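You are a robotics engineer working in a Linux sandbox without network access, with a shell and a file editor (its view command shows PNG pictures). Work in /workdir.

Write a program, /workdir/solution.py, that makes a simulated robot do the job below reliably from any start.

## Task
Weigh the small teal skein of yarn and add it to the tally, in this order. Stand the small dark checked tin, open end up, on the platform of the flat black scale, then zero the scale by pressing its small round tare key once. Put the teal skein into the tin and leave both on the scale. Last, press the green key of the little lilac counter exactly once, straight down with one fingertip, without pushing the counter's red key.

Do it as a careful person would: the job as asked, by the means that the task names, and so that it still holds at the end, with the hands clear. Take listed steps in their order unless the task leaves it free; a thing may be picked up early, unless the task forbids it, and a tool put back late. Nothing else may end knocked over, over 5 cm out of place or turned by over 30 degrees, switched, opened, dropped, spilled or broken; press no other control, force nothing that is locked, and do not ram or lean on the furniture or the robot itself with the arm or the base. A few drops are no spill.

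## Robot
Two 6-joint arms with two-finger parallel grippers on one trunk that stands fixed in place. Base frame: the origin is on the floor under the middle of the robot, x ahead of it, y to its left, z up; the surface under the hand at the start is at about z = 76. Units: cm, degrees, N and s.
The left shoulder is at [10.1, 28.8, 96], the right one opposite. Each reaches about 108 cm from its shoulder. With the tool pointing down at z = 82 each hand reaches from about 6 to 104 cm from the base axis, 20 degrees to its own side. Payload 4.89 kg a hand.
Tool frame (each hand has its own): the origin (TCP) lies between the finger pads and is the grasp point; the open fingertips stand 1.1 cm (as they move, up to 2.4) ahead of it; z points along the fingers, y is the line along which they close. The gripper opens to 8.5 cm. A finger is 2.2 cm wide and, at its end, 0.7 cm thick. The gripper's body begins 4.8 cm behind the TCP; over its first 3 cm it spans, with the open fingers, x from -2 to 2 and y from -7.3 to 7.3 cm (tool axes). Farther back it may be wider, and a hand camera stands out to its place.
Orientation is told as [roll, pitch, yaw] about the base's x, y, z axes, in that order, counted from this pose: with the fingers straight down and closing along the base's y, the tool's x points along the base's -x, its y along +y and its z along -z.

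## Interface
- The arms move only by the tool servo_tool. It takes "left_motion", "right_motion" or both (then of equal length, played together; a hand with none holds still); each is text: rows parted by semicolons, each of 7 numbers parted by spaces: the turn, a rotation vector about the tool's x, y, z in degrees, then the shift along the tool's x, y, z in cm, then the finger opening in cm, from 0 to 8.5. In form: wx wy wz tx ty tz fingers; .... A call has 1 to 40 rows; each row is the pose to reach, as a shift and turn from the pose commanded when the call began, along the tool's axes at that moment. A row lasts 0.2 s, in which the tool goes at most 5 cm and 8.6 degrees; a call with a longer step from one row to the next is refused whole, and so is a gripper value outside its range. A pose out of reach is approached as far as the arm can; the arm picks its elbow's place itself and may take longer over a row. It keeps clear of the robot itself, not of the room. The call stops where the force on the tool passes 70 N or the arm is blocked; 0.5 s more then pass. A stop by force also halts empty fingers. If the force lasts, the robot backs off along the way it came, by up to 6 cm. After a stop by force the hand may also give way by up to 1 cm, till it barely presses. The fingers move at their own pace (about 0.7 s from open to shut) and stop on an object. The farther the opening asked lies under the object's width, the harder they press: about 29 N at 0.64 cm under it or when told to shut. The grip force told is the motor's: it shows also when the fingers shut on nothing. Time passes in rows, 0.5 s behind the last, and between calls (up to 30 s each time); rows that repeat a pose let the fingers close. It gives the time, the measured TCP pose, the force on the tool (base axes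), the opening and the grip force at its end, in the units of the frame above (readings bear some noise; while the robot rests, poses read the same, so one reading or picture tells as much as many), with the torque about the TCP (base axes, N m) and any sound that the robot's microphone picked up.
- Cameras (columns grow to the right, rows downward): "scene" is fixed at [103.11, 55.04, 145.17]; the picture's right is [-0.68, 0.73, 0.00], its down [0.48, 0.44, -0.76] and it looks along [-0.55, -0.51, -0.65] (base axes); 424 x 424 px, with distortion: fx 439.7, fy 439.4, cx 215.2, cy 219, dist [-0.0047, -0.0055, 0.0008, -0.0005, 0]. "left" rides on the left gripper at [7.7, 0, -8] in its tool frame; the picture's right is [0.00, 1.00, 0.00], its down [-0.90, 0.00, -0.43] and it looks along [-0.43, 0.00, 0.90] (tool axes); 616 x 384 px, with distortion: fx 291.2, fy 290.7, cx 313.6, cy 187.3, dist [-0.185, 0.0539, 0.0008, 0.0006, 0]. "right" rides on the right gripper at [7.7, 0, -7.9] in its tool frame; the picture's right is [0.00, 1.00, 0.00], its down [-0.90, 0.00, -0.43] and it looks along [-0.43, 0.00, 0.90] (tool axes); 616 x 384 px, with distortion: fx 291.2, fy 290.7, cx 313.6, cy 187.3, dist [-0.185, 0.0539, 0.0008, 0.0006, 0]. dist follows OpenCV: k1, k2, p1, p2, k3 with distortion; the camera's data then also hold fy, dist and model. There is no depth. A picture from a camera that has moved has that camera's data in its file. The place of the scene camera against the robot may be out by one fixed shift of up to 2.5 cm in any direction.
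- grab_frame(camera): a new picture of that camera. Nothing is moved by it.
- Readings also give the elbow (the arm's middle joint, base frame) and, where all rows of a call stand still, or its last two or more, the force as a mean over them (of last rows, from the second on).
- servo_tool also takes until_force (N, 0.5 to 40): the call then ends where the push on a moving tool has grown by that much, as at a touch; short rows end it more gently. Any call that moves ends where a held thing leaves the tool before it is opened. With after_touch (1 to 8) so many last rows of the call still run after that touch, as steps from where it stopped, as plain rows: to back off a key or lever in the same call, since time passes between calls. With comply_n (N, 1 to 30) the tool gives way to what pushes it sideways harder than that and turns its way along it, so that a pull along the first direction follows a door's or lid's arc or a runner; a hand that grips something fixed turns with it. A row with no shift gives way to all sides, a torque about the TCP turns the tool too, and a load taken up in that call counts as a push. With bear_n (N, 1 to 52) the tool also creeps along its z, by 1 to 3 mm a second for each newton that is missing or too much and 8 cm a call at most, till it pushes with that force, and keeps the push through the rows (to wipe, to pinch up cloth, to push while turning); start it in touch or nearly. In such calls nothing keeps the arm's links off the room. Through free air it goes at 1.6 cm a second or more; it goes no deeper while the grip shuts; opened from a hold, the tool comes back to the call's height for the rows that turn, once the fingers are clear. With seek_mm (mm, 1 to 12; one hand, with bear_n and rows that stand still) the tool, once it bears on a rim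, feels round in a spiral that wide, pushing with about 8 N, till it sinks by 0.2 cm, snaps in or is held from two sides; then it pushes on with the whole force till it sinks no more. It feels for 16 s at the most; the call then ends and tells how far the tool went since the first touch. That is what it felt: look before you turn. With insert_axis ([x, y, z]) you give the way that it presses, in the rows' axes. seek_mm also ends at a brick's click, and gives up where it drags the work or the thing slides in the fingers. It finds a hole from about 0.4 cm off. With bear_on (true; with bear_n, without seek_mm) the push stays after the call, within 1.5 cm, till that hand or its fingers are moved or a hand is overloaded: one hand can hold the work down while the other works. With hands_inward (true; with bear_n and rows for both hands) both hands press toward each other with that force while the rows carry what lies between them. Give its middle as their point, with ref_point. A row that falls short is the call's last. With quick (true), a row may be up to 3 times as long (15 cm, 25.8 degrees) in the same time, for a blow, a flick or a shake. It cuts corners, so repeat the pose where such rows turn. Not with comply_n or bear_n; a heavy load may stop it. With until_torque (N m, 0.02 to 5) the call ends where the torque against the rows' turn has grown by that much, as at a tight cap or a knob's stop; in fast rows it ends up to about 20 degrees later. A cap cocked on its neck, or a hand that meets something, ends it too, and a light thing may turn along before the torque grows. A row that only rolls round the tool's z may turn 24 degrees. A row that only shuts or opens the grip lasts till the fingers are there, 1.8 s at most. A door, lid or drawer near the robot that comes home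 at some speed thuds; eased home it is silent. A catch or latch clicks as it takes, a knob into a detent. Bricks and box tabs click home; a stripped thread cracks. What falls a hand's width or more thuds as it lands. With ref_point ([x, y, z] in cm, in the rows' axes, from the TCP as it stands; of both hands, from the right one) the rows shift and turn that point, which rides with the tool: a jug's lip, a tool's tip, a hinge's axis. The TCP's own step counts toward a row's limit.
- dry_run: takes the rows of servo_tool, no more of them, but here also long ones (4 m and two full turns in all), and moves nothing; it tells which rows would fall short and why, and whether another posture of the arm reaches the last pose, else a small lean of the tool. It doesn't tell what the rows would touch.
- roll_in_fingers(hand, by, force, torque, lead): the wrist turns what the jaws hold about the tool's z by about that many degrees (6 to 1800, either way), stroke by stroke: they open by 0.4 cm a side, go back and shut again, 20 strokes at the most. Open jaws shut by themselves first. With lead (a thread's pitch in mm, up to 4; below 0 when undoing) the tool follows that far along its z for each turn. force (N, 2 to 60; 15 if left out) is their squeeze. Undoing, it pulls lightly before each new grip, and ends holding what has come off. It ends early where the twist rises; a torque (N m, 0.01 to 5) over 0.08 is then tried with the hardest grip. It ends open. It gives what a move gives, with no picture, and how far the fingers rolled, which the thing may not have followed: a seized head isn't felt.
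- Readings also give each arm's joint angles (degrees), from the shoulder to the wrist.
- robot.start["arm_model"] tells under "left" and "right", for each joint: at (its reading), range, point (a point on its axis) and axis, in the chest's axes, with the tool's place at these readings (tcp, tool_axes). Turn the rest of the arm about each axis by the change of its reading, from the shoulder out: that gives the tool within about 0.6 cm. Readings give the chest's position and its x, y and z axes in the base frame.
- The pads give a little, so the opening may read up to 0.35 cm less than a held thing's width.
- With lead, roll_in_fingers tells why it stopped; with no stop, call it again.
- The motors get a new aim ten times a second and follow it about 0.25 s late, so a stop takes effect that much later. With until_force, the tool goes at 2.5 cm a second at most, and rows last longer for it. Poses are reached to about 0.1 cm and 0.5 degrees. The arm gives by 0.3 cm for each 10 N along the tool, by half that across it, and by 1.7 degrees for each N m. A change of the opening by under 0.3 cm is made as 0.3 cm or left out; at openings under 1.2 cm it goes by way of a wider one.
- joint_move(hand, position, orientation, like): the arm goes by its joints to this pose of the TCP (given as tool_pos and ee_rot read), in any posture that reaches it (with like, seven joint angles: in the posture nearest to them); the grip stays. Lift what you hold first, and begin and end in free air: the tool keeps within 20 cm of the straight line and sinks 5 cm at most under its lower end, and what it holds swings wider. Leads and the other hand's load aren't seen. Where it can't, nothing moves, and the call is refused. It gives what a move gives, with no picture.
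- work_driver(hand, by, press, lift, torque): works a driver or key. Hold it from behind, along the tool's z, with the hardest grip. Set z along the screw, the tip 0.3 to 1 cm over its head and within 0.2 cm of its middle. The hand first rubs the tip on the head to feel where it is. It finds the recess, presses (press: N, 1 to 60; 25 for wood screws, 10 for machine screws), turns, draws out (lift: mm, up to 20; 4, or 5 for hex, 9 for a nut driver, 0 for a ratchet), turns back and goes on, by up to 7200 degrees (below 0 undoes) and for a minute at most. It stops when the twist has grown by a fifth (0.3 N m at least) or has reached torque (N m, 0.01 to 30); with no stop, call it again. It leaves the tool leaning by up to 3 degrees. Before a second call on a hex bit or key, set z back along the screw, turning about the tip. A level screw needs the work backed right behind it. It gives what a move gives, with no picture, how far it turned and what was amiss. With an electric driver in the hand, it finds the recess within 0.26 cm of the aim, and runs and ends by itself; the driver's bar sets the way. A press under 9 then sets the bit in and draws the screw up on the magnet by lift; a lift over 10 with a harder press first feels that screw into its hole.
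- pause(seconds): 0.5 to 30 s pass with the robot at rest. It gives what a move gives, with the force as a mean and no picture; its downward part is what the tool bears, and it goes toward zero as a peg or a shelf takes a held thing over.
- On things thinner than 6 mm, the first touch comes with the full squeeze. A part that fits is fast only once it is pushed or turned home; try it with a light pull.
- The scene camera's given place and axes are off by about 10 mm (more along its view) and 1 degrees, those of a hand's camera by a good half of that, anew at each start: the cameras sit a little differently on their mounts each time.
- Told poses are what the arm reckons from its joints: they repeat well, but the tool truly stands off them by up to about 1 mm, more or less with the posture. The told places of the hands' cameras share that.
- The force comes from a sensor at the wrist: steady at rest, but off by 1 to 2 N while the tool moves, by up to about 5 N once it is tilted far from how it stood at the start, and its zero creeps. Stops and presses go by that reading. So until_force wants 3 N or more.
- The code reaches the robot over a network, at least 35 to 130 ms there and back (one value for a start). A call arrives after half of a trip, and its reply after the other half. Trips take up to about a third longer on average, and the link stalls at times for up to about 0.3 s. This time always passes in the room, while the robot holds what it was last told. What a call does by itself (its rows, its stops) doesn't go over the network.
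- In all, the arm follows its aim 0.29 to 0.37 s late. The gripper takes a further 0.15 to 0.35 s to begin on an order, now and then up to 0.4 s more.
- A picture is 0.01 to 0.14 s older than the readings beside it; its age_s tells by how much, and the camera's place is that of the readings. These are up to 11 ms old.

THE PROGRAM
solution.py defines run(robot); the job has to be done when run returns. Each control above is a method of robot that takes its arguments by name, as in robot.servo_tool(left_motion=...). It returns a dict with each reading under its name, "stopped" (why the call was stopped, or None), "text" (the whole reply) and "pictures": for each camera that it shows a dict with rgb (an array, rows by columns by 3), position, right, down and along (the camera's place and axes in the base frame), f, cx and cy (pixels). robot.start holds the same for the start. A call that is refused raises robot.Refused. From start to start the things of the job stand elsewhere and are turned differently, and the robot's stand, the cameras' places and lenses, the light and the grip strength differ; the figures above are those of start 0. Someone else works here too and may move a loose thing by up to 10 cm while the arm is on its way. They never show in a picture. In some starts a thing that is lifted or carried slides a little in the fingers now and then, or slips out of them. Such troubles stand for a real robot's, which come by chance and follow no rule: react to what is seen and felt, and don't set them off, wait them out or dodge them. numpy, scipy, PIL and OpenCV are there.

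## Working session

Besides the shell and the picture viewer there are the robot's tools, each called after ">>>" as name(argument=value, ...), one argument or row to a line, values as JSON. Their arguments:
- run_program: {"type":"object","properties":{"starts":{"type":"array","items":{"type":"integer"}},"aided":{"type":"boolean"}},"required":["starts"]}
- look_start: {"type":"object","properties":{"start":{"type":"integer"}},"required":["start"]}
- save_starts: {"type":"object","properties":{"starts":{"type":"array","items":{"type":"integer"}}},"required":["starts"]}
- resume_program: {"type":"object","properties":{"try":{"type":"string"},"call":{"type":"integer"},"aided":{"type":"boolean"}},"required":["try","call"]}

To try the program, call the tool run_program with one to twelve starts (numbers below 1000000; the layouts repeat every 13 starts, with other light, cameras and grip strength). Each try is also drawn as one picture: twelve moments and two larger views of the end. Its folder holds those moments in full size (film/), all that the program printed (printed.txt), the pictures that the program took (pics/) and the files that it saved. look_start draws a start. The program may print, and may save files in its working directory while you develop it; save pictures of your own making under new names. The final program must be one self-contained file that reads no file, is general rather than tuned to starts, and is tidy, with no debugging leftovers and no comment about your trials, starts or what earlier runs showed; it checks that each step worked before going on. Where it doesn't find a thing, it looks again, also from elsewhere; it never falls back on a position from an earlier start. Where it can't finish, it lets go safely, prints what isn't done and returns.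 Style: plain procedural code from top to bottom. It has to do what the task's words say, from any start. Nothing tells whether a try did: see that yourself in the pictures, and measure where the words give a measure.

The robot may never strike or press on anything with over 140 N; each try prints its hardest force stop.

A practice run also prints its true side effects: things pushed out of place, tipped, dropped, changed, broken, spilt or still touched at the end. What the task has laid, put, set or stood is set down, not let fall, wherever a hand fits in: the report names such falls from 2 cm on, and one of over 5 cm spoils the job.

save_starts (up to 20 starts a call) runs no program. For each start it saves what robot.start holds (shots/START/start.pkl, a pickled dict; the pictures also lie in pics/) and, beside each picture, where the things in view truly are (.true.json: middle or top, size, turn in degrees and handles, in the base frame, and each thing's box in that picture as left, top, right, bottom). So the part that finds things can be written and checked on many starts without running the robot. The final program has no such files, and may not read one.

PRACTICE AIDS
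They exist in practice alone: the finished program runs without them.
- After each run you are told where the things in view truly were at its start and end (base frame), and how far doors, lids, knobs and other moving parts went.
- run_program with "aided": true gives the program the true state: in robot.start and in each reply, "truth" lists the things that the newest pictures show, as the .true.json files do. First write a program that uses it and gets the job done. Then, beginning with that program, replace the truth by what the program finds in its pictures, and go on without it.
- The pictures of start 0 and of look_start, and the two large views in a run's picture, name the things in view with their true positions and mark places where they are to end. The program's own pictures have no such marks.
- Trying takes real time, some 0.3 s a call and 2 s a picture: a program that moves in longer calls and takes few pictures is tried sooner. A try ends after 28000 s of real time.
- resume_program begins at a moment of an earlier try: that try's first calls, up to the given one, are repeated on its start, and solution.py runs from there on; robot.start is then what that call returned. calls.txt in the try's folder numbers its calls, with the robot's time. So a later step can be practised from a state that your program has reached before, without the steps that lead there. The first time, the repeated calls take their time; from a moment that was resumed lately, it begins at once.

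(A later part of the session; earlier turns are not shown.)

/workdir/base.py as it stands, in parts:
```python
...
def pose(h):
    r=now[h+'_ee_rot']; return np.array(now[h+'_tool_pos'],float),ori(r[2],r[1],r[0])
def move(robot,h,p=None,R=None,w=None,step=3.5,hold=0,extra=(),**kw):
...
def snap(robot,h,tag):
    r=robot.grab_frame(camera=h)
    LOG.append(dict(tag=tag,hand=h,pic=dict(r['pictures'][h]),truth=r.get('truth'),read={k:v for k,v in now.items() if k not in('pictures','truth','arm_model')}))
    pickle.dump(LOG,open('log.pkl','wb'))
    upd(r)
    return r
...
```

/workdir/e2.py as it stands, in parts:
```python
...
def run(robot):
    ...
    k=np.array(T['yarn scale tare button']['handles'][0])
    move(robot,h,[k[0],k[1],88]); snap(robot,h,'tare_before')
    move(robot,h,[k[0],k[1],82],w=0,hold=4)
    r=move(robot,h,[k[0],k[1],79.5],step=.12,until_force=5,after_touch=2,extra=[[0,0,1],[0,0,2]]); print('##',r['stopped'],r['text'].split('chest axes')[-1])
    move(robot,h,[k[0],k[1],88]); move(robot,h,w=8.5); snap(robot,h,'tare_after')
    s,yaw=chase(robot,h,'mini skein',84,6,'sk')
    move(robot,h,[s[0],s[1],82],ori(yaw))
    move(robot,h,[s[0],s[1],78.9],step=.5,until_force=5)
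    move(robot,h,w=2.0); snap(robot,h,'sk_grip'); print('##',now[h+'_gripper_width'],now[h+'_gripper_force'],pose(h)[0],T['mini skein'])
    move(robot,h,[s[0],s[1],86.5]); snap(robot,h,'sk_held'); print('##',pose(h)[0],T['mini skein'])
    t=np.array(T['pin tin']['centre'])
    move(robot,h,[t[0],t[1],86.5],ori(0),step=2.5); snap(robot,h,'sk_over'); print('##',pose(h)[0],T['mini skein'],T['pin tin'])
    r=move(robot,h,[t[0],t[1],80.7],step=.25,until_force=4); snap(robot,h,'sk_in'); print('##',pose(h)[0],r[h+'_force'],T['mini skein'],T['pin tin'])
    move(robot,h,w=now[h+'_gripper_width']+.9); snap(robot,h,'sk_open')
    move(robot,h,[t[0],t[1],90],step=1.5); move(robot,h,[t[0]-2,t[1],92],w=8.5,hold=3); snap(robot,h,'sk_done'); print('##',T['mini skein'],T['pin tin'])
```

```bash
cd /workdir; cat > cal0.py <<'E'
import pickle,glob,time
import numpy as np,cv2
from scipy.optimize import least_squares
from scipy.spatial.transform import Rotation as Rot
def cam(pic,m):
    A=np.array([pic['right'],pic['down'],pic['along']],float).T
    return np.array(pic['position'])+A@m[:3],A@Rot.from_rotvec(m[3:],degrees=True).as_matrix()
def project(pic,m,P):
    o,A=cam(pic,m); q=(P-o)@A; d=np.maximum(q[...,2],1e-3); x=np.clip(q[...,0]/d,-3,3); y=np.clip(q[...,1]/d,-3,3)
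    k1,k2,p1,p2,k3=pic['dist']; r=x*x+y*y; g=1+r*(k1+r*(k2+r*k3))
    return np.stack([pic['cx']+pic['f']*(x*g+2*p1*x*y+p2*(r+2*x*x)),pic['cy']+pic['fy']*(y*g+p1*(r+2*y*y)+2*p2*x*y)],-1).astype(np.float32)
def ortho(pic,m,c,half,res):
    a=np.arange(-half,half+1e-6,res); P=np.stack(np.meshgrid(a+c[0],a+c[1],[c[2]],indexing='ij'),-1)[:,:,0]
    uv=project(pic,m,P); im=cv2.remap(pic['rgb'],uv,None,cv2.INTER_CUBIC,borderMode=cv2.BORDER_REPLICATE)
    u,v=uv[...,0],uv[...,1]
    return im,(u>0)&(u<615)&(v>0)&((v<232)|((v<350)&(abs(u-313)<80))),P
def meet(O,D,W):
    M=(np.eye(3)-D[...,None]*D[...,None,:])*W[...,None,None]
    X=np.linalg.solve(M.sum(0)+1e-9*np.eye(3),(M@O[:,None,:,None]).sum(0))[...,0]
    return X,(M@(X-O[:,None])[...,None])[...,0]
def calibrate(pics,verbose=False):
    m=np.zeros(6); c=np.array([64,2,77.8]); half,res=42,.125
    for it in range(2):
        V=[]
        for p in pics:
            im,ok,P=ortho(p,m,c,half,res); g=np.log(im.mean(2).astype(np.float32)+25)
            g=cv2.GaussianBlur(g,(0,0),1.0)-cv2.GaussianBlur(g,(0,0),8)
            V.append((np.clip(128+150*g,0,255).astype(np.uint8),cv2.erode(ok.astype(np.uint8),np.ones((25,25)))))
        pts=cv2.goodFeaturesToTrack(V[0][0],250,.03,8,mask=V[0][1],blockSize=11)
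        D=[];W=[]
        for p,(g,ok) in zip(pics,V):
            q,st,_=cv2.calcOpticalFlowPyrLK(V[0][0],g,pts,None,winSize=(21,21),maxLevel=2)
            q=np.clip(q[:,0],0,len(g)-1)
            ncc=np.array([cv2.matchTemplate(cv2.getRectSubPix(V[0][0],(21,21),tuple(map(float,a))),cv2.getRectSubPix(g,(21,21),tuple(map(float,b))),cv2.TM_CCOEFF_NORMED)[0,0] for a,b in zip(pts[:,0],q)])
            W.append((st[:,0]>0)&(ncc>NCC)&(ok[q[:,1].astype(int),q[:,0].astype(int)]>0))
            o,A=cam(p,m); d=(np.c_[q[:,::-1]*res-half,np.zeros(len(q))]+c-o)@A; D.append(d/np.linalg.norm(d,axis=1)[:,None])
        D=np.array(D);W=np.array(W); keep=W.sum(0)>=3; D=D[:,keep];W=W[:,keep]
        def f(m,ret=False):
            C=[cam(p,m) for p in pics]
            X,r=meet(np.array([o for o,_ in C]),np.array([d@A.T for d,(_,A) in zip(D,C)]),W)
            if ret: return X,r
            return np.r_[r[W].ravel(),.02*m]
        m=least_squares(f,m,loss='soft_l1' if it==0 else 'cauchy',f_scale=.04).x
    X,r=f(m,True)
    if verbose: print('n',W.sum(1),'med',np.median(np.linalg.norm(r[W],axis=1)).round(3),'m',m.round(2),'z',np.percentile(X[:,2],[25,50,75]).round(2))
    return m
NCC=.93
def green(p,m,k):
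    im,ok,P=ortho(p,m,k,3,.05); f=im.astype(float)+5; g=f[...,1]/np.maximum(f[...,0],f[...,2])
    w=g>1.12
    return P[w].mean(0) if w.sum()>600 and ok[w].all() else None
if __name__=='__main__':
  for d in sorted(glob.glob('runs/003*')):
    L=pickle.load(open(d+'/log.pkl','rb'))
    k=[np.array(t['centre']) for e in L for t in e['truth'] if t['name']=='count key'][0]
    for h in('left','right'):
        pics=[e['pic'] for e in L if e['tag']=='cal' and e['hand']==h]
        t=time.time(); m=calibrate(pics,True)
        G=[green(e['pic'],m,k) for e in L if e['hand']==h]
        print(d,h,round(time.time()-t,1),' '.join(str((g-k)[:2].round(2)) for g in G if g is not None))
E
python3 cal0.py
```

```text
n [21 16 11 13 10 18] med 0.017 m [ 0.84 -0.05  0.03 -0.   -0.13 -0.06] z [77.82 77.87 78.01]
runs/003_start0 left 1.2 [ 0.09 -0.07] [ 0.12 -0.03] [ 0.04 -0.04] [ 0.04 -0.06]
n [32 22 14 17 18 26] med 0.032 m [-0.02 -0.07 -1.25  0.09  0.18  0.31] z [77.42 77.78 77.91]
runs/003_start0 right 1.0 [-0.1  -0.26] [-0.07 -0.31] [-0.11 -0.32]
n [35 26 22 32 33 22] med 0.021 m [ 0.08 -0.49  0.27 -0.44  0.52 -0.13] z [77.8  78.08 78.26]
runs/003_start1 left 1.1 [-0.22 -0.  ] [-0.19 -0.02] [-0.17  0.02] [-0.18 -0.01] [-0.23 -0.05] [-0.2   0.02] [-0.09 -0.01] [-0.07 -0.02]
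n [31 25 25 30 29 22] med 0.023 m [-0.26  0.08 -0.8   0.25  0.23  0.25] z [77.83 77.97 78.3 ]
runs/003_start1 right 1.1 [-0.21 -0.06] [-0.17 -0.03] [-0.18 -0.07] [-0.19 -0.05] [-0.17 -0.07] [-0.16 -0.05] [-0.13 -0.02]
n [27 17 13 16 20 23] med 0.022 m [-0.   -0.28  0.28  0.1   0.15 -0.11] z [77.58 77.79 77.94]
runs/003_start4 left 1.1 [ 0.04 -0.17] [ 0.06 -0.05] [ 0.02 -0.04] [-0.02 -0.07]
n [22 15 10 12 17 20] med 0.023 m [ 0.09 -0.08  0.04  0.11 -0.39  0.06] z [77.81 77.83 78.11]
runs/003_start4 right 1.1 [0.25 0.16] [0.3  0.21]
n [31 23 25 18 27 19] med 0.025 m [ 0.08 -0.38  0.02 -0.22 -0.68  0.1 ] z [77.82 77.99 78.28]
runs/003_start5 left 1.0 [-0.09 -0.03] [-0.05 -0.03] [-0.03 -0.04] [-0.07 -0.02] [-0.11 -0.11] [-0.03 -0.01] [-0.02  0.  ]
n [28 21 24 18 26 17] med 0.016 m [-0.1  -0.09 -0.24 -0.1   0.54  0.05] z [77.85 77.91 78.22]
runs/003_start5 right 1.1 [-0.09  0.02] [-0.07 -0.01] [-0.07  0.05] [-0.06  0.05] [-0.06  0.02] [-0.04  0.03]
```

```bash
cd /workdir; cat > g.py <<'E'
from cal0 import *
from PIL import Image
L=pickle.load(open('runs/003_start5/log.pkl','rb'))
M={h:calibrate([e['pic'] for e in L if e['tag']=='cal' and e['hand']==h]) for h in('left','right')}
def o(tag,c,half,i=-1):
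    e=[e for e in L if e['tag']==tag][i]
    im,ok,P=ortho(e['pic'],M[e['hand']],np.array(c),half,half/200); im=im.copy()
    for k in range(-half,half+1):
        v=int(200+k*200/half); cv2.line(im,(v,196),(v,204),(255,255,0)); cv2.line(im,(196,v),(204,v),(255,255,0))
    return im
a=o('tare_before',[61.4,-11.7,77.8],10); b=o('cnt',[67.2,22.1,78.2],7); c=o('tin_lo',[48.5,14.8,80.5],5); d=o('tin_on',[71.7,-11.7,82.3],5)
Image.fromarray(np.hstack([a,b,c,d])).save('v/z.png')
print('disp',a[180:185,150:155].mean((0,1)),'table',a[20:60,330:390].mean((0,1)),'scale',a[260:270,300:340].mean((0,1)))
print('green',b[185:195,205:212].mean((0,1)),'red',b[190:195,85:95].mean((0,1)),'table',b[20:60,330:390].mean((0,1)),'body',b[225:235,140:160].mean((0,1)))
E
python3 g.py
```

```text
disp [185.24 182.4  160.28] table [183.58041667 174.00875    167.715     ] scale [54.945  52.1175 53.115 ]
green [ 81.85714286 121.57142857  66.47142857] red [158.58  52.32  51.88] table [154.27166667 143.18083333 135.45625   ] body [189.265 165.295 170.37 ]
```

View /workdir/v/z.png

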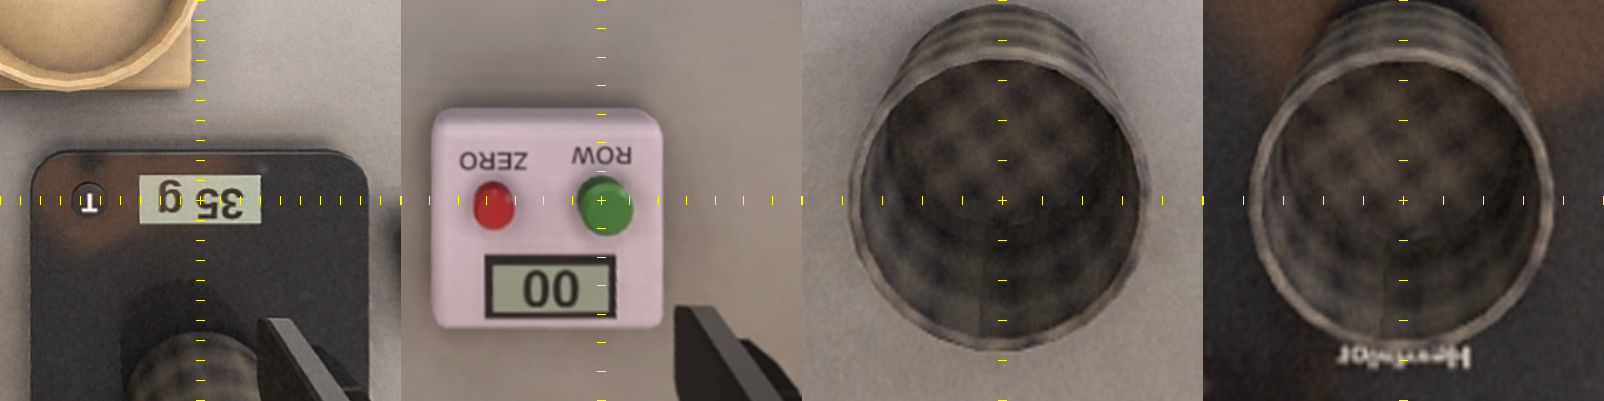

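```bash
cd /workdir; cat > main.py <<'E'
"""Weigh the teal skein in the tin on the scale, then add one to the row counter.

Lengths are in cm, angles in degrees, places in the base frame. A hand's attitude is
(yaw, lean, roll); with a positive lean the fingers point to the side that the camera is on.
"""
import itertools

import cv2
import numpy as np
from scipy.optimize import least_squares
from scipy.spatial.transform import Rotation

UP = np.array([0.0, 0.0, 1.0])
SIDE = {"left": 1.0, "right": -1.0}
OPEN = 8.5
OPEN_TIP, SHUT_TIP = 1.1, 2.3           # how far the fingertips stand ahead of the TCP
LOOKOUTS = [(51, 3, 116), (62, 3, 108), (42, 0, 112), (54, -14, 114), (52, 14, 116)]

TIN_HEIGHT, TIN_BORE, TIN_FLOOR = 4.5, 3.5, 0.4
SKEIN_LENGTH, SKEIN_THICKNESS = 6.8, 3.3
SCALE_HEIGHT = 1.8
DISPLAY_TO_TARE, DISPLAY_TO_MIDDLE, DISPLAY_TO_PLATFORM = 5.5, 8.6, 10.4
TARE_HEIGHT, TARE_TRAVEL = 0.3, 0.2     # over the scale's top
COUNTER_HEIGHT, KEY_HEIGHT, KEY_TRAVEL, KEY_SPACING = 2.2, 0.7, 0.3, 3.8

reading = {}    # the newest readings
asked = {}      # the opening last asked of each gripper
mounts = {}     # the measured mounting error of each hand camera: shift and rotation vector
known = {}      # the table's height, the scale's pose and the look of its display at zero


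class Unfinished(Exception):
    """A step can't be done."""


def unit(vector):
    return vector / np.linalg.norm(vector, axis=-1, keepdims=True)


def apart(a, b):
    """Level distance between places."""
    return np.linalg.norm(np.asarray(a)[..., :2] - np.asarray(b)[..., :2], axis=-1)


def at_height(place, height):
    """That place, so high over the table."""
    return np.array([place[0], place[1], known["table"] + height])


# ---------------------------------------------------------------- moving

def tcp(hand):
    return np.array(reading[hand + "_tool_pos"], float)


def attitude(hand):
    return np.array(reading[hand + "_ee_rot"], float)[::-1]


def tool_axes(angles):
    return Rotation.from_euler("ZYX", angles, degrees=True).as_matrix() @ np.diag([-1.0, 1.0, -1.0])


def line(start, end, step, turn):
    """Evenly spaced (place, attitude) poses that lead from start to end."""
    shift, swing = end[0] - start[0], np.array(end[1], float) - start[1]
    count = int(max(1, np.ceil(np.linalg.norm(shift) / step), np.ceil(np.linalg.norm(swing) / turn)))
    return [(start[0] + shift * k / count, start[1] + swing * k / count) for k in range(1, count + 1)]


def motion(hand, poses):
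    """The rows that take the hand through these poses."""
    origin, axes = tcp(hand), tool_axes(attitude(hand))
    rows = [[*Rotation.from_matrix(axes.T @ tool_axes(angles)).as_rotvec(degrees=True),
             *(axes.T @ (place - origin)), asked[hand]] for place, angles in poses]
    return {hand + "_motion": "; ".join(" ".join(f"{x:.3f}" for x in row) for row in rows)}


def move(robot, hand, place=None, angles=None, opening=None, step=3.0, **stops):
    """Go straight to a pose. False if the move was stopped on the way."""
    if opening is not None:
        asked[hand] = opening
    here = (tcp(hand), attitude(hand))
    there = (here[0] if place is None else np.array(place, float), here[1] if angles is None else angles)
    poses = line(here, there, step, 6.5)
    for first in range(0, len(poses), 25):
        reading.update(robot.servo_tool(**motion(hand, poses[first:first + 25]), **stops))
        if reading["stopped"]:
            return False
    return True


def travel(robot, hand, place, angles=None, opening=None):
    """Take an empty hand through free air: up before it goes across, across before it goes down."""
    start = tcp(hand)
    level = max(min(start[2], place[2]), known["table"] + 14)
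    stages = [(place, angles)]
    if apart(start, place) > 4 or (angles is not None and np.abs(attitude(hand) - angles).max() > 10):
        if place[2] < level - 1:
            stages.insert(0, ([place[0], place[1], level], angles))
        if start[2] < level - 1:
            stages.insert(0, ([start[0], start[1], level], None))
    for goal, turned in stages:
        if not move(robot, hand, goal, turned, opening if goal is place else None):
            raise Unfinished(f"the {hand} arm met something on its way: {reading['stopped']}")


def set_fingers(robot, hand, opening):
    asked[hand] = opening
    reading.update(robot.servo_tool(**{hand + "_motion": f"0 0 0 0 0 0 {opening}"}))


def holds(hand):
    return reading[hand + "_gripper_force"] > 3 and reading[hand + "_gripper_width"] > asked[hand] + 0.1


def reaches(robot, hand, goals):
    poses = [(tcp(hand), attitude(hand))]
    for goal in goals:
        poses += line(poses[-1], goal, 15, 30)
    try:
        return "fall short" not in robot.dry_run(**motion(hand, poses[1:]))["text"]
    except robot.Refused:
        return False


def arm_base(hand):
    return np.array(reading["arm_model"][hand]["point"][0], float)


def park(robot, hand):
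    travel(robot, hand, at_height(tcp(hand), max(38, tcp(hand)[2] - known["table"])))
    travel(robot, hand, at_height((42, 38 * SIDE[hand]), 39), (0, 0, 0))


# ---------------------------------------------------------------- pictures

def take_view(robot, hand):
    """A picture from the resting hand, its colours counted against the grey of the table."""
    reading.update(robot.pause(seconds=0.5))
    view = dict(robot.grab_frame(camera=hand)["pictures"][hand])
    view.update(hand=hand, tcp=tcp(hand), tool=tool_axes(attitude(hand)), gap=reading[hand + "_gripper_width"])
    rgb = np.asarray(view["rgb"], np.float32)
    soft = cv2.blur(rgb, (5, 5))
    value = soft.max(axis=2)
    saturation = 1 - soft.min(axis=2) / (value + 1)
    bright = value > 0.6 * np.percentile(value, 90)
    grey = bright & (saturation <= np.percentile(saturation[bright], 50))
    view["colour"] = rgb / np.median(soft[grey], axis=0)
    return view


def camera(view, mount=None):
    """The camera's place and axes, put right by its mounting error."""
    if mount is None:
        mount = mounts.get(view["hand"], np.zeros(6))
    axes = np.array([view["right"], view["down"], view["along"]], float).T
    return view["position"] + axes @ mount[:3], axes @ Rotation.from_rotvec(mount[3:], degrees=True).as_matrix()


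def sample(view, points):
    """The colours seen at a grid of points, and which of them are in sight past the fingers."""
    eye, axes = camera(view)
    local = (points - eye) @ axes
    depth = np.maximum(local[..., 2], 1e-3)
    x, y = np.clip(local[..., 0] / depth, -3, 3), np.clip(local[..., 1] / depth, -3, 3)
    k1, k2, p1, p2, k3 = view["dist"]
    r2 = x * x + y * y
    gain = 1 + r2 * (k1 + r2 * (k2 + r2 * k3))
    u = view["cx"] + view["f"] * (x * gain + 2 * p1 * x * y + p2 * (r2 + 2 * x * x))
    v = view["cy"] + view["fy"] * (y * gain + p1 * (r2 + 2 * y * y) + 2 * p2 * x * y)
    colour = cv2.remap(view["colour"], u.astype(np.float32), v.astype(np.float32), cv2.INTER_CUBIC,
                       borderMode=cv2.BORDER_REPLICATE)
    height, width = view["colour"].shape[:2]
    seen = (u > 0) & (u < width - 1) & (v > 0) & (v < height - 1)
    start, ray = (eye - view["tcp"]) @ view["tool"], (points - eye) @ view["tool"]
    tip = min(SHUT_TIP, OPEN_TIP + 0.3 * (OPEN - view["gap"]))
    for face in (1.1, -1.1):
        share = (face - start[0]) / np.minimum(ray[..., 0], -1e-6)
        aside, ahead = np.abs(start[1] + share * ray[..., 1]), start[2] + share * ray[..., 2]
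        finger = (ahead < tip + 0.3) & (aside > view["gap"] / 2 - 0.3) & (aside < view["gap"] / 2 + 1.6 + tip - ahead)
        seen &= ~((share < 1) & (finger | (ahead < -3.5)))
    return np.maximum(colour, 0.01), seen


def plane_grid(middle, half_x, half_y, cell, x_axis=(1.0, 0.0, 0.0)):
    """Points of a level grid round a middle; rows run along x_axis."""
    x, y = (np.arange(-half, half + cell / 2, cell) for half in (half_x, half_y))
    return middle + x[:, None, None] * np.array(x_axis) + y[None, :, None] * np.cross(UP, x_axis)


def smooth(image, cells):
    return cv2.GaussianBlur(image.astype(np.float32), (0, 0), max(cells, 0.6))


def blobs(view, middle, half, wanted, areas, bridge=0.3):
    """The whole patches of a wanted colour, as points on the level of the middle."""
    cell = half / 300
    grid = plane_grid(middle, half, half, cell)
    colour, seen = sample(view, grid)
    mask = wanted(*np.moveaxis(smooth(colour, 0.07 / cell), 2, 0)) & seen
    size = 2 * int(round(bridge / cell / 2)) + 1
    mask = cv2.morphologyEx(mask.astype(np.uint8), cv2.MORPH_CLOSE,
                            cv2.getStructuringElement(cv2.MORPH_ELLIPSE, (size, size)))
    count, labels, stats, _ = cv2.connectedComponentsWithStats(mask)
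    inner = cv2.erode(seen.astype(np.uint8), np.ones((3, 3)), borderValue=0)
    cut = np.bincount(labels[inner == 0], minlength=count) * cell
    return [grid[labels == k] for k in range(1, count)
            if areas[0] < stats[k, cv2.CC_STAT_AREA] * cell ** 2 < areas[1] and cut[k] < 1]


def crossings(eyes, rays, used):
    """Where bundles of rays (view, bundle, xyz) meet, and by how much each ray misses."""
    across = (np.eye(3) - rays[..., None] * rays[..., None, :]) * used[..., None, None]
    points = np.linalg.solve(across.sum(0) + 1e-9 * np.eye(3), (across @ eyes[:, None, :, None]).sum(0))[..., 0]
    return points, (across @ (points - eyes[:, None])[..., None])[..., 0]


def triangulate(views, marks):
    """The point that lies behind one mark in each view, and the widest miss."""
    eyes = np.array([camera(view)[0] for view in views])
    points, misses = crossings(eyes, unit(np.array(marks) - eyes)[:, None], np.ones((len(views), 1)))
    return points[0], np.linalg.norm(misses, axis=-1).max()


def fit_mount(views, middle):
    """Track corners through the views and find the camera mounting at which their rays meet."""
    half, cell, window = 28, 0.1, (25, 25)
    grid = plane_grid(middle, half, half, cell)
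    images = []
    for view in views:
        colour, seen = sample(view, grid)
        light = np.log(colour.mean(axis=2) + 0.15)
        detail = np.clip(128 + 150 * (smooth(light, 1.2) - smooth(light, 10)), 0, 255)
        images.append((detail.astype(np.uint8), cv2.erode(seen.astype(np.uint8), np.ones(window))))
    first = images[0][0]
    corners = cv2.goodFeaturesToTrack(first, 150, 0.02, 7, mask=images[0][1], blockSize=11)
    rays, used = [], []
    for view, (image, seen) in zip(views, images):
        found, status, _ = cv2.calcOpticalFlowPyrLK(first, image, corners, None, winSize=window, maxLevel=3)
        found = np.clip(found[:, 0], 0, len(image) - 1)
        alike = np.array([cv2.matchTemplate(cv2.getRectSubPix(first, window, a), cv2.getRectSubPix(image, window, b),
                                            cv2.TM_CCOEFF_NORMED)[0, 0]
                          for a, b in zip(corners[:, 0].tolist(), found.tolist())])
        used.append((status[:, 0] > 0) & (alike > 0.9) & (seen[tuple(found[:, ::-1].astype(int).T)] > 0))
        eye, axes = camera(view)
        rays.append(unit(grid[0, 0] + np.c_[found[:, ::-1] * cell, np.zeros(len(found))] - eye) @ axes)
    tracked = np.sum(used, axis=0) >= 4
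    rays, used = np.array(rays)[:, tracked], np.array(used)[:, tracked]
    if tracked.sum() < 6:
        return None

    def misses(mount):
        eyes, axes = zip(*(camera(view, mount) for view in views))
        miss = crossings(np.array(eyes), rays @ np.transpose(axes, (0, 2, 1)), used)[1]
        return np.r_[miss[used].ravel(), 0.02 * mount]

    mount = least_squares(misses, np.zeros(6), loss="soft_l1", f_scale=0.04).x
    fit = least_squares(misses, mount, loss="cauchy", f_scale=0.04)
    return fit.x if np.median(np.abs(fit.fun)) < 0.06 and np.abs(fit.x).max() < 3 else None


# ---------------------------------------------------------------- finding things

def pale_green(red, green, blue):
    return (green > 0.6) & (green > 1.015 * red) & (green > 1.035 * blue) & (green < 1.25 * red)


def teal(red, green, blue):
    return (red < 0.62 * green) & (blue > 0.88 * green) & (blue < 1.25 * green) & (green > 0.15)


def key_green(red, green, blue):
    return (green > 1.25 * red) & (green > 1.25 * blue) & (green > 0.3)


def key_red(red, green, blue):
    return (red > 1.6 * green) & (red > 1.6 * blue) & (red > 0.4)


def outline(points):
    """Middle, length, width and long direction of the rectangle round a patch."""
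    (x, y), (a, b), angle = cv2.minAreaRect(points[:, :2].astype(np.float32))
    angle = np.radians(angle if a > b else angle + 90)
    return np.array([x, y, points[0, 2]]), max(a, b), min(a, b), np.array([np.cos(angle), np.sin(angle), 0])


def scale_marks(view, near, half):
    """The scale's display and the white letter on the tare key beside it."""
    for patch in blobs(view, at_height(near, SCALE_HEIGHT), half, pale_green, (8, 22), bridge=1.0):
        display, length, width, along = outline(patch)
        if not (5.2 < length < 7.2 and 1.8 < width < 3.4):
            continue
        for sign in (1, -1):
            grid = plane_grid(display + sign * DISPLAY_TO_TARE * along + TARE_HEIGHT * UP, 1.2, 1.2, 0.04, along)
            colour, seen = sample(view, grid)
            light = smooth(colour.min(axis=2), 1.5)
            ground = np.median(light)
            letter = light > (ground + light.max()) / 2
            if seen.all() and ground < 0.65 and light.max() > ground + 0.15 and letter.mean() < 0.3:
                rows, columns = np.nonzero(letter)
                return display, (grid[rows.min(), columns.min()] + grid[rows.max(), columns.max()]) / 2
    return None


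def find_scale(views, near, half):
    marks = [scale_marks(view, near, half) for view in views]
    if any(mark is None for mark in marks) or apart(marks[0][0], marks[-1][0]) > 3:
        return None
    display, tare = np.mean(marks, axis=0)
    back = unit(np.cross(UP, tare - display))
    return {"at": display, "tare": tare, "back": back, "platform": display + DISPLAY_TO_PLATFORM * back,
            "marks": [mark[0] for mark in marks]}


def find_counter(views, near, half):
    level, found = at_height(near, COUNTER_HEIGHT + KEY_HEIGHT / 2), []
    for view in views:
        greens = [patch.mean(axis=0) for patch in blobs(view, level, half, key_green, (1.2, 5.5))]
        reds = [patch.mean(axis=0) for patch in blobs(view, level, half, key_red, (0.6, 4.0))]
        pairs = [pair for pair in itertools.product(greens, reds) if abs(apart(*pair) - KEY_SPACING) < 0.5]
        if len(pairs) != 1:
            return None
        found.append(pairs[0])
    if apart(found[0][0], found[-1][0]) > 1:
        return None
    green, red = np.mean(found, axis=0)
    back = unit(np.cross(UP, red - green))
    return {"at": green + KEY_HEIGHT / 2 * UP, "back": back,
            "display": at_height((green + red) / 2 + 3.05 * back, COUNTER_HEIGHT)}


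def rim_map(view, grid, cell):
    """For each grid point, how well a dark disc of the tin's bore with a lighter rim lies round it."""
    colour, seen = sample(view, grid)
    light = smooth(colour.mean(axis=2), 0.1 / cell)
    slope = np.array(np.gradient(np.log(light + 0.1), cell))
    slope *= seen / (np.hypot(*slope) + 0.5)
    reach = int(4.2 / cell)
    offset = np.mgrid[-reach:reach + 1, -reach:reach + 1] * cell
    radius = np.hypot(*offset)
    ring = np.exp(-0.5 * ((radius - TIN_BORE) / 0.12) ** 2)
    rim = sum(cv2.filter2D(slope[k], -1, ring * offset[k] / TIN_BORE / ring.sum()) for k in (0, 1))
    disc = (radius < TIN_BORE - 0.3) & (radius > 2)
    return rim * cv2.filter2D((light < 0.7).astype(np.float32), -1, disc / disc.sum())


def find_tin(views, near, half, supports=(0.0, SCALE_HEIGHT)):
    """The middle of the rim of the tin, standing on the table or on the scale."""
    cell, best = max(half / 300, 0.06), {"score": 0.33}
    for support in supports:
        grid = plane_grid(at_height(near, support + TIN_HEIGHT), half, half, cell)
        score = np.mean([rim_map(view, grid, cell) for view in views], axis=0)
        if score.max() > best["score"]:
            best = {"score": score.max(), "at": grid[np.unravel_index(score.argmax(), score.shape)],
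                    "support": support}
    return best if "at" in best else None


def skein_axis(patch):
    """The length and the level direction of the skein's outline."""
    spread, directions = np.linalg.eigh(np.cov(patch[:, :2].T))
    return np.sqrt(14 * spread[1]), np.r_[directions[:, 1], 0]


def find_skein(views, near, half):
    level, best = at_height(near, SKEIN_THICKNESS / 2), {"size": 0}
    for patches in itertools.product(*(blobs(view, level, half, teal, (4, 60)) for view in views)):
        middle, miss = triangulate(views, [patch.mean(axis=0) for patch in patches])
        size = min(len(patch) for patch in patches)
        if miss < 0.7 and 0 < middle[2] - known["table"] < 10 and size > best["size"]:
            eyes = [camera(view)[0] for view in views]
            shapes = [eye + (patch - eye) * (middle[2] - eye[2]) / (level[2] - eye[2])
                      for eye, patch in zip(eyes, patches)]
            length, axis = skein_axis(np.vstack(shapes))
            best = {"size": size, "at": middle, "axis": axis, "length": length}
    return best if "at" in best and best["length"] < 9 else None


def display_image(view, middle, back, half_x, half_y):
    return smooth(sample(view, plane_grid(middle, half_x, half_y, 0.05, back))[0].mean(axis=2), 1.5)


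def same_figures(image, other):
    return cv2.matchTemplate(image, other[4:-4, 4:-4], cv2.TM_CCOEFF_NORMED).max() > 0.88


def crowding(views, thing, poses, opening):
    """For each pose, how much of the gripper would stand low over something other than bare table."""
    half, cell = 16, 0.25
    grid = plane_grid(at_height(thing["at"], 2), half, half, cell)
    taken = np.ones(grid.shape[:2], bool)
    for view in views:
        colour, seen = sample(view, grid)
        colour = smooth(colour, 1)
        taken &= ~(seen & (colour.min(axis=2) > 0.87 * colour.max(axis=2)) & (colour.mean(axis=2) > 0.55))
    heights = np.where(taken & (apart(grid, thing["at"]) > thing["radius"]), 8.0, 0.0)
    scale = known["scale"]
    offset = grid - scale["at"] - DISPLAY_TO_MIDDLE * scale["back"]
    on_scale = (np.abs(offset @ scale["back"]) < 11.3) & (np.abs(offset @ np.cross(UP, scale["back"])) < 8.8)
    heights[on_scale] = np.where(apart(grid, scale["platform"]) < 4.3, 7.0, 2.2)[on_scale]
    heights = smooth(heights, 2)
    finger, knuckle = opening / 2 + 0.7, 5.0 + 0.27 * opening
    body = [(x, side * y, z) for side in (-1, 1)
            for width, y, z in ((1.1, finger, 1.5), (1.1, finger + 0.6, -1.5), (2, knuckle, -4.8), (2, 3, -4.8))
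            for x in (-width, 0, width)] + [(x, y, -6.5) for x in (6.5, 10) for y in (-2, 2)]
    costs = []
    for place, angles in poses:
        points = place + np.array(body) @ tool_axes(angles).T
        rows, columns = np.clip(np.round((points - grid[0, 0])[:, :2] / cell), 0, len(grid) - 1).astype(int).T
        costs.append(np.maximum(heights[rows, columns] - (points[:, 2] - known["table"]), 0).sum())
    return np.array(costs)


# ---------------------------------------------------------------- looking

def look_from_two_sides(robot, hand, middle, spread):
    """Two pictures, taken left and right of a place, which is drawn in to the arm's easy reach."""
    outward = (np.array(middle, float) - arm_base(hand)) * [1, 1, 0]
    easy = 80 - 0.35 * max(middle[2] - 92, 0)
    middle = middle - unit(outward) * max(np.linalg.norm(outward) - easy, 0)
    views = []
    for side in sorted((-spread, spread), key=lambda side: abs(middle[1] + side - tcp(hand)[1])):
        travel(robot, hand, middle + [0, side, 0], (0, 0, 0), OPEN)
        views.append(take_view(robot, hand))
    return views


def search(robot, hand, finder):
    """Yield the rough places at which a thing shows from one lookout after another."""
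    for lookout in LOOKOUTS:
        views = look_from_two_sides(robot, hand, lookout, 9)
        thing = finder(views, np.add(lookout, (10, 0, 0)), 45)
        if thing:
            yield thing["at"]


def locate(robot, hand, finder, name, guess=None):
    """Measure a thing from close by; search the table if it isn't near the guess."""
    for place in itertools.chain([] if guess is None else [guess], search(robot, hand, finder)):
        views = look_from_two_sides(robot, hand, at_height(place - [0, 2 * SIDE[hand], 0], 18), 4.5)
        thing = finder(views, place, 18)
        if thing:
            return dict(thing, views=views)
    raise Unfinished(f"the {name} was not found")


def bring_in(robot, hand):
    """Clear the other hand away; on first use, calibrate this hand's camera over the scale's display."""
    if known.get("hand") not in (None, hand):
        park(robot, known["hand"])
    known["hand"] = hand
    if hand in mounts:
        return
    for display in search(robot, hand, find_scale):
        views = []
        for yaw, lean, roll, distance in ((0, 0, 0, 26), (-70, 0, 0, 18), (0, -15, 18, 20), (0, 0, 0, 14),
                                          (30, 12, -18, 18), (80, 0, 0, 18), (140, 10, 0, 20)):
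            angles = (-SIDE[hand] * yaw, lean, -SIDE[hand] * roll)
            place = display - tool_axes(angles) @ [2, 0, distance]
            if reaches(robot, hand, [(place, angles)]):
                travel(robot, hand, place, angles, OPEN)
                views.append(take_view(robot, hand))
        mount = fit_mount(views, display) if len(views) >= 5 else None
        if mount is None:
            continue
        mounts[hand] = mount
        marks = [(view, scale_marks(view, display, 12)) for view in views]
        marks = [(view, mark[0]) for view, mark in marks if mark]
        if len(marks) >= 3:
            known["table"] = triangulate(*zip(*marks))[0][2] - SCALE_HEIGHT
            return
    raise Unfinished(f"the {hand} camera could not be calibrated on the scale")


def look_at_scale(robot, hand):
    """Measure the scale's pose anew and give the image of its display."""
    scale = locate(robot, hand, find_scale, "scale", known["scale"]["at"] if "scale" in known else None)
    known["scale"] = scale
    return np.mean([display_image(view, mark, scale["back"], 1.0, 2.7)
                    for view, mark in zip(scale["views"], scale["marks"])], axis=0)


# ---------------------------------------------------------------- the tin

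def on_platform(tin):
    return tin["support"] > 0 and apart(tin["at"], known["scale"]["platform"]) < 2.5


def pick_tin(robot, hand, tin):
    """Grip the tin across its outside. True if it is held, None if this hand can't reach."""
    heading = np.degrees(np.arctan2(*(tin["at"] - arm_base(hand))[1::-1]))
    choices = [(yaw, lean, 0) for lean in (0, -18) for yaw in range(-90, 91, 15)]
    grip = tin["at"] - 1.9 * UP
    costs = crowding(tin["views"], dict(tin, radius=4.6), [(grip, angles) for angles in choices], OPEN)
    costs += [abs(yaw - heading / 2) / 60 + abs(lean) / 6 for yaw, lean, _ in choices]
    for k in np.argsort(costs):
        angles = choices[k]
        if reaches(robot, hand, [(grip + 12 * UP, angles), (known["scale"]["platform"] + 12 * UP, angles)]):
            break
    else:
        return None
    travel(robot, hand, grip + 5.5 * UP, angles, OPEN)
    seen = find_tin([take_view(robot, hand)], tin["at"], 8, [tin["support"]])
    if not seen or apart(seen["at"], tin["at"]) > 0.6:
        return False
    grip = seen["at"] - 1.9 * UP
    travel(robot, hand, grip + 4 * UP, angles)
    if not move(robot, hand, grip, angles, step=0.35, until_force=5):
        return False
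    set_fingers(robot, hand, 6.8)
    return holds(hand)


def set_tin_down(robot, hand, support):
    """Carry the tin just over the low things on the table and lower it till the platform bears it."""
    over_foot = tcp(hand)[2] - known["table"] - support
    platform = known["scale"]["platform"]
    for place in (at_height(tcp(hand), over_foot + 4.2), at_height(platform, over_foot + 4.2)):
        if not (move(robot, hand, place, step=2) and holds(hand)):
            break
    if holds(hand):
        move(robot, hand, at_height(tcp(hand), over_foot - 0.5), step=0.25, until_force=3.5)


def stand_tin_on_scale(robot, guess=None):
    """Make sure that the tin stands on the platform, and give its place."""
    hand = "right"
    for _ in range(9):
        bring_in(robot, hand)
        tin = locate(robot, hand, find_tin, "tin", guess)
        if on_platform(tin):
            return tin
        held = pick_tin(robot, hand, tin)
        if held is None:
            hand, guess = "left" if hand == "right" else "right", tin["at"]
            continue
        if held:
            set_tin_down(robot, hand, tin["support"])
        guess = tcp(hand)
        set_fingers(robot, hand, OPEN)
        travel(robot, hand, at_height(guess, 14))
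        if held:
            look_at_scale(robot, hand)
    raise Unfinished("the tin could not be brought to the platform")


# ---------------------------------------------------------------- the keys

def push_key(robot, hand, touch, key_travel, firmness):
    """One stroke straight down from over the TCP place `touch` till the key has bottomed, and back."""
    clicked = False
    if move(robot, hand, touch + 0.5 * UP, step=0.4, until_force=5):
        goal = touch - (key_travel + 0.2) * UP
        while move(robot, hand, goal, step=0.35):
            clicked = clicked or "click" in reading["text"]
            force = reading[hand + "_force"][2]
            if force > (4.5 if clicked else firmness) or tcp(hand)[2] < touch[2] - key_travel - 0.9:
                break
            goal = tcp(hand) - 0.2 * UP
    clicked = clicked or "click" in reading["text"]
    move(robot, hand, tcp(hand) + 4 * UP, step=1.5)
    return clicked


def zero_scale(robot):
    hand = "right"
    bring_in(robot, hand)
    firmness, pushed = 12, False
    for _ in range(6):
        if same_figures(look_at_scale(robot, hand), known["zero"]):
            if pushed:
                return
            stand_tin_on_scale(robot, known["scale"]["platform"])
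            bring_in(robot, hand)
            continue
        scale = known["scale"]
        yaw = np.clip(np.degrees(np.arctan2(scale["back"][1], scale["back"][0])), -90, 90)
        travel(robot, hand, scale["tare"] + 7 * UP, (yaw, 0, 0), OPEN)
        seen = find_scale([take_view(robot, hand)], scale["at"], 10)
        if not seen or apart(seen["tare"], scale["tare"]) > 0.6:
            continue
        set_fingers(robot, hand, 0)
        travel(robot, hand, seen["tare"] + (SHUT_TIP + 1.5) * UP)
        push_key(robot, hand, seen["tare"] + SHUT_TIP * UP, TARE_TRAVEL, firmness)
        firmness, pushed = min(firmness + 15, 45), True
    raise Unfinished("the scale does not show zero")


def count_once(robot):
    """Press the green key with the outer finger of the open hand; the other hangs beside the counter."""
    guess = next(search(robot, known["hand"], find_counter), None)
    hand = "left" if guess is None else min(SIDE, key=lambda hand: apart(arm_base(hand), guess))
    bring_in(robot, hand)
    fingertip = np.array([0, SIDE[hand] * (OPEN / 2 + 0.35), -OPEN_TIP])
    firmness, before, clicked = 12, None, False
    for _ in range(6):
        counter = locate(robot, hand, find_counter, "counter", guess)
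        guess = counter["at"]
        figures = np.mean([display_image(view, counter["display"], counter["back"], 0.75, 1.6)
                           for view in counter["views"]], axis=0)
        if before is not None and not same_figures(figures, before):
            return
        if clicked:
            raise Unfinished("the green key clicked, but the counter's figures look unchanged")
        travel(robot, hand, counter["at"] - fingertip + 5 * UP, (0, 0, 0), OPEN)
        seen = find_counter([take_view(robot, hand)], counter["at"], 8)
        if not seen or apart(seen["at"], counter["at"]) > 0.6:
            continue
        travel(robot, hand, seen["at"] - fingertip + 1.5 * UP, (0, 0, 0))
        clicked = push_key(robot, hand, seen["at"] - fingertip, KEY_TRAVEL, firmness)
        firmness, before = min(firmness + 15, 45), figures
    raise Unfinished("the counter did not count")


# ---------------------------------------------------------------- the skein

def release_attitude(hand, grip_lean):
    """The hand leans out to its own side, so that the skein hangs nearly on end."""
    return (-90 * SIDE[hand], max(grip_lean - 82, -60), 0)


def pick_skein(robot, hand, skein, tin):
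    """Grip the skein by one half, the hand leaning along it.

    Gives how it sits in the hand, False if it isn't held, None if this hand can't reach.
    """
    standing = skein["length"] < 5.2
    along = np.degrees(np.arctan2(skein["axis"][1], skein["axis"][0]))
    yaws = [yaw for yaw in along + np.arange(-360, 361, 45 if standing else 180) if -110 < -SIDE[hand] * yaw < 170]
    choices = []
    for yaw, lean in itertools.product(yaws, [0] if standing else [25, 15, 6]):
        axes = tool_axes((yaw, lean, 0))
        free_end = -UP if standing else tool_axes((yaw, 0, 0))[:, 0]
        offset = -1.4 * free_end - 1.3 * axes[:, 2] / -axes[2, 2]
        choices.append(((yaw, lean, 0), offset, free_end, release_attitude(hand, 82 if standing else lean)))
    costs = crowding(skein["views"], dict(skein, radius=2.2),
                     [(skein["at"] + offset, angles) for angles, offset, _, _ in choices], 5.2)
    costs += [abs(angles[0] - release[0]) / 200 - angles[1] / 6 for angles, _, _, release in choices]
    for k in np.argsort(costs):
        angles, offset, free_end, release = choices[k]
        if reaches(robot, hand, [(skein["at"] + offset + 12 * UP, angles), (tin["at"] + 9 * UP, release)]):
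            break
    else:
        return None
    travel(robot, hand, skein["at"] + offset + 5 * UP, angles, OPEN)
    middles = [patch.mean(axis=0) for patch in blobs(take_view(robot, hand), skein["at"], 8, teal, (4, 60))]
    if not any(apart(middle, skein["at"]) < 0.7 for middle in middles):
        return False
    set_fingers(robot, hand, 5.2)
    if not move(robot, hand, skein["at"] + offset, angles, step=0.35, until_force=4):
        if tcp(hand)[2] > (skein["at"] + offset)[2] + 1.7:
            return False
        move(robot, hand, tcp(hand) + 0.3 * UP)
    axes = tool_axes(angles)
    hold = {"middle": axes.T @ (skein["at"] - tcp(hand)) * [1, 0, 1], "end": axes.T @ free_end, "release": release}
    set_fingers(robot, hand, 2.0)
    return holds(hand) and hold


def lower_skein_into_tin(robot, hand, hold, tin):
    """The skein is too long to lie in the tin: stand it on the tin's floor, end first."""
    axes = tool_axes(hold["release"])
    middle, end = axes @ hold["middle"], axes @ hold["end"]
    sag = -end[2] * SKEIN_LENGTH / 2 + np.hypot(end[0], end[1]) * SKEIN_THICKNESS / 2
    foot = middle + 1.25 * end * [1, 1, 0] - sag * UP
    over = tin["at"] - foot + 1.5 * UP
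    lifted = [*tcp(hand)[:2], max(over[2], tcp(hand)[2] + 3)]
    for place, angles in ((lifted, None), (over, hold["release"])):
        if not (move(robot, hand, place, angles, step=2) and holds(hand)):
            return
    for shift in ((0, 0, 0), (0, 0.9, 0), (0, -0.9, 0), (0, 1.8, 0), (0, -1.8, 0)):
        move(robot, hand, over + shift, step=1)
        if holds(hand):
            move(robot, hand, over + shift - (1.5 + TIN_HEIGHT - TIN_FLOOR + 0.5) * UP, step=0.25, until_force=3)
        if not holds(hand) or tcp(hand)[2] + foot[2] < tin["at"][2] - 2:
            return
        move(robot, hand, over + shift, step=1)


def in_tin(skein, tin):
    return apart(skein["at"], tin["at"]) < 2.6 and skein["at"][2] < tin["at"][2] + 0.9


def put_skein_in_tin(robot):
    hand, guess = "right", None
    for _ in range(9):
        tin = stand_tin_on_scale(robot, known["scale"]["platform"])
        bring_in(robot, hand)
        skein = locate(robot, hand, find_skein, "skein", guess)
        if in_tin(skein, tin):
            return
        hold = pick_skein(robot, hand, skein, tin)
        if hold is None:
            hand, guess = "left" if hand == "right" else "right", skein["at"]
            continue
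        if hold:
            lower_skein_into_tin(robot, hand, hold, tin)
        guess = tcp(hand)
        set_fingers(robot, hand, max(asked[hand], 4.6))
        move(robot, hand, tcp(hand) + 6 * UP, step=1)
    raise Unfinished("the skein could not be put into the tin")


# ---------------------------------------------------------------- the job

def let_go(robot):
    """Set down whatever is still held and lift the hands clear."""
    for hand in SIDE:
        if holds(hand):
            move(robot, hand, at_height(tcp(hand), 2.5), step=0.3, until_force=4)
            set_fingers(robot, hand, min(asked[hand] + 3, OPEN))
        if tcp(hand)[2] < known["table"] + 24:
            move(robot, hand, at_height(tcp(hand), 25))


def run(robot):
    for memory in (reading, asked, mounts, known):
        memory.clear()
    reading.update(robot.start)
    asked.update(left=OPEN, right=OPEN)
    known["table"] = 76.0
    to_do = ["stand the tin on the scale", "zero the scale", "put the skein into the tin", "press the green key"]
    try:
        park(robot, "left")
        bring_in(robot, "right")
        known["zero"] = look_at_scale(robot, "right")

        stand_tin_on_scale(robot)
        to_do.pop(0)

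        zero_scale(robot)
        to_do.pop(0)

        put_skein_in_tin(robot)
        if same_figures(look_at_scale(robot, known["hand"]), known["zero"]):
            raise Unfinished("the scale shows no weight for the skein")
        to_do.pop(0)

        count_once(robot)
        print("Done: the skein is weighed in the tin and counted.")
    except (Unfinished, robot.Refused) as trouble:
        print(f"Stopped: {trouble}. Not done: {'; '.join(to_do)}.")
    let_go(robot)
E
cat > dev.py <<'E'

# ======== development wrapper
import pickle as _pk, sys as _sys, traceback as _tb
np.set_printoptions(precision=2, suppress=True, linewidth=200)
_run=run; _LOG=[]; _T={}; _out=[]
def _p(*a): _out.append(' '.join(map(str,a)))
class _R:
    def __init__(s,r): s.r=r; s.start=r.start; s.Refused=r.Refused
    def __getattr__(s,n):
        def f(**k):
            r=getattr(s.r,n)(**k)
            for t in r.get('truth') or []:
                if 'top' not in t: _T[t['name']]=t
            if n=='servo_tool':
                h='left' if 'left_motion' in k else 'right'
                who=[x.name for x in _tb.extract_stack()[:-1] if x.name not in('move','travel','w')][-1]
                _p('  mv',who,h,r[h+'_tool_pos'],r[h+'_ee_rot'],'F',r[h+'_force'],'w',r[h+'_gripper_width'],r[h+'_gripper_force'],'t',r['clock'],('STOP '+r['stopped'][:110]) if r['stopped'] else '',('HEARD '+str(r['heard'])) if 'heard' in r else '')
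            if n=='dry_run' and 'short' in r['text']: _p('  dry',r['text'][:150])
            return r
        return f
def _short(v):
    if isinstance(v,dict): return {k:(round(float(x),2) if np.isscalar(x) else x) for k,x in v.items() if k not in('views','marks')}
    return v
def _wrap(n,tn=None):
    g=globals()[n]
    def w(*a,**k):
        v=g(*a,**k); t=_T.get(tn)
        _p(n,'#%d'%(len(_LOG)-1),str(_short(v)).replace('array','').replace('np.float64',''),('TRUE %s yaw %s tilt %s'%(t['centre'],t.get('yaw'),t.get('tilt'))) if t else '')
        return v
    globals()[n]=w
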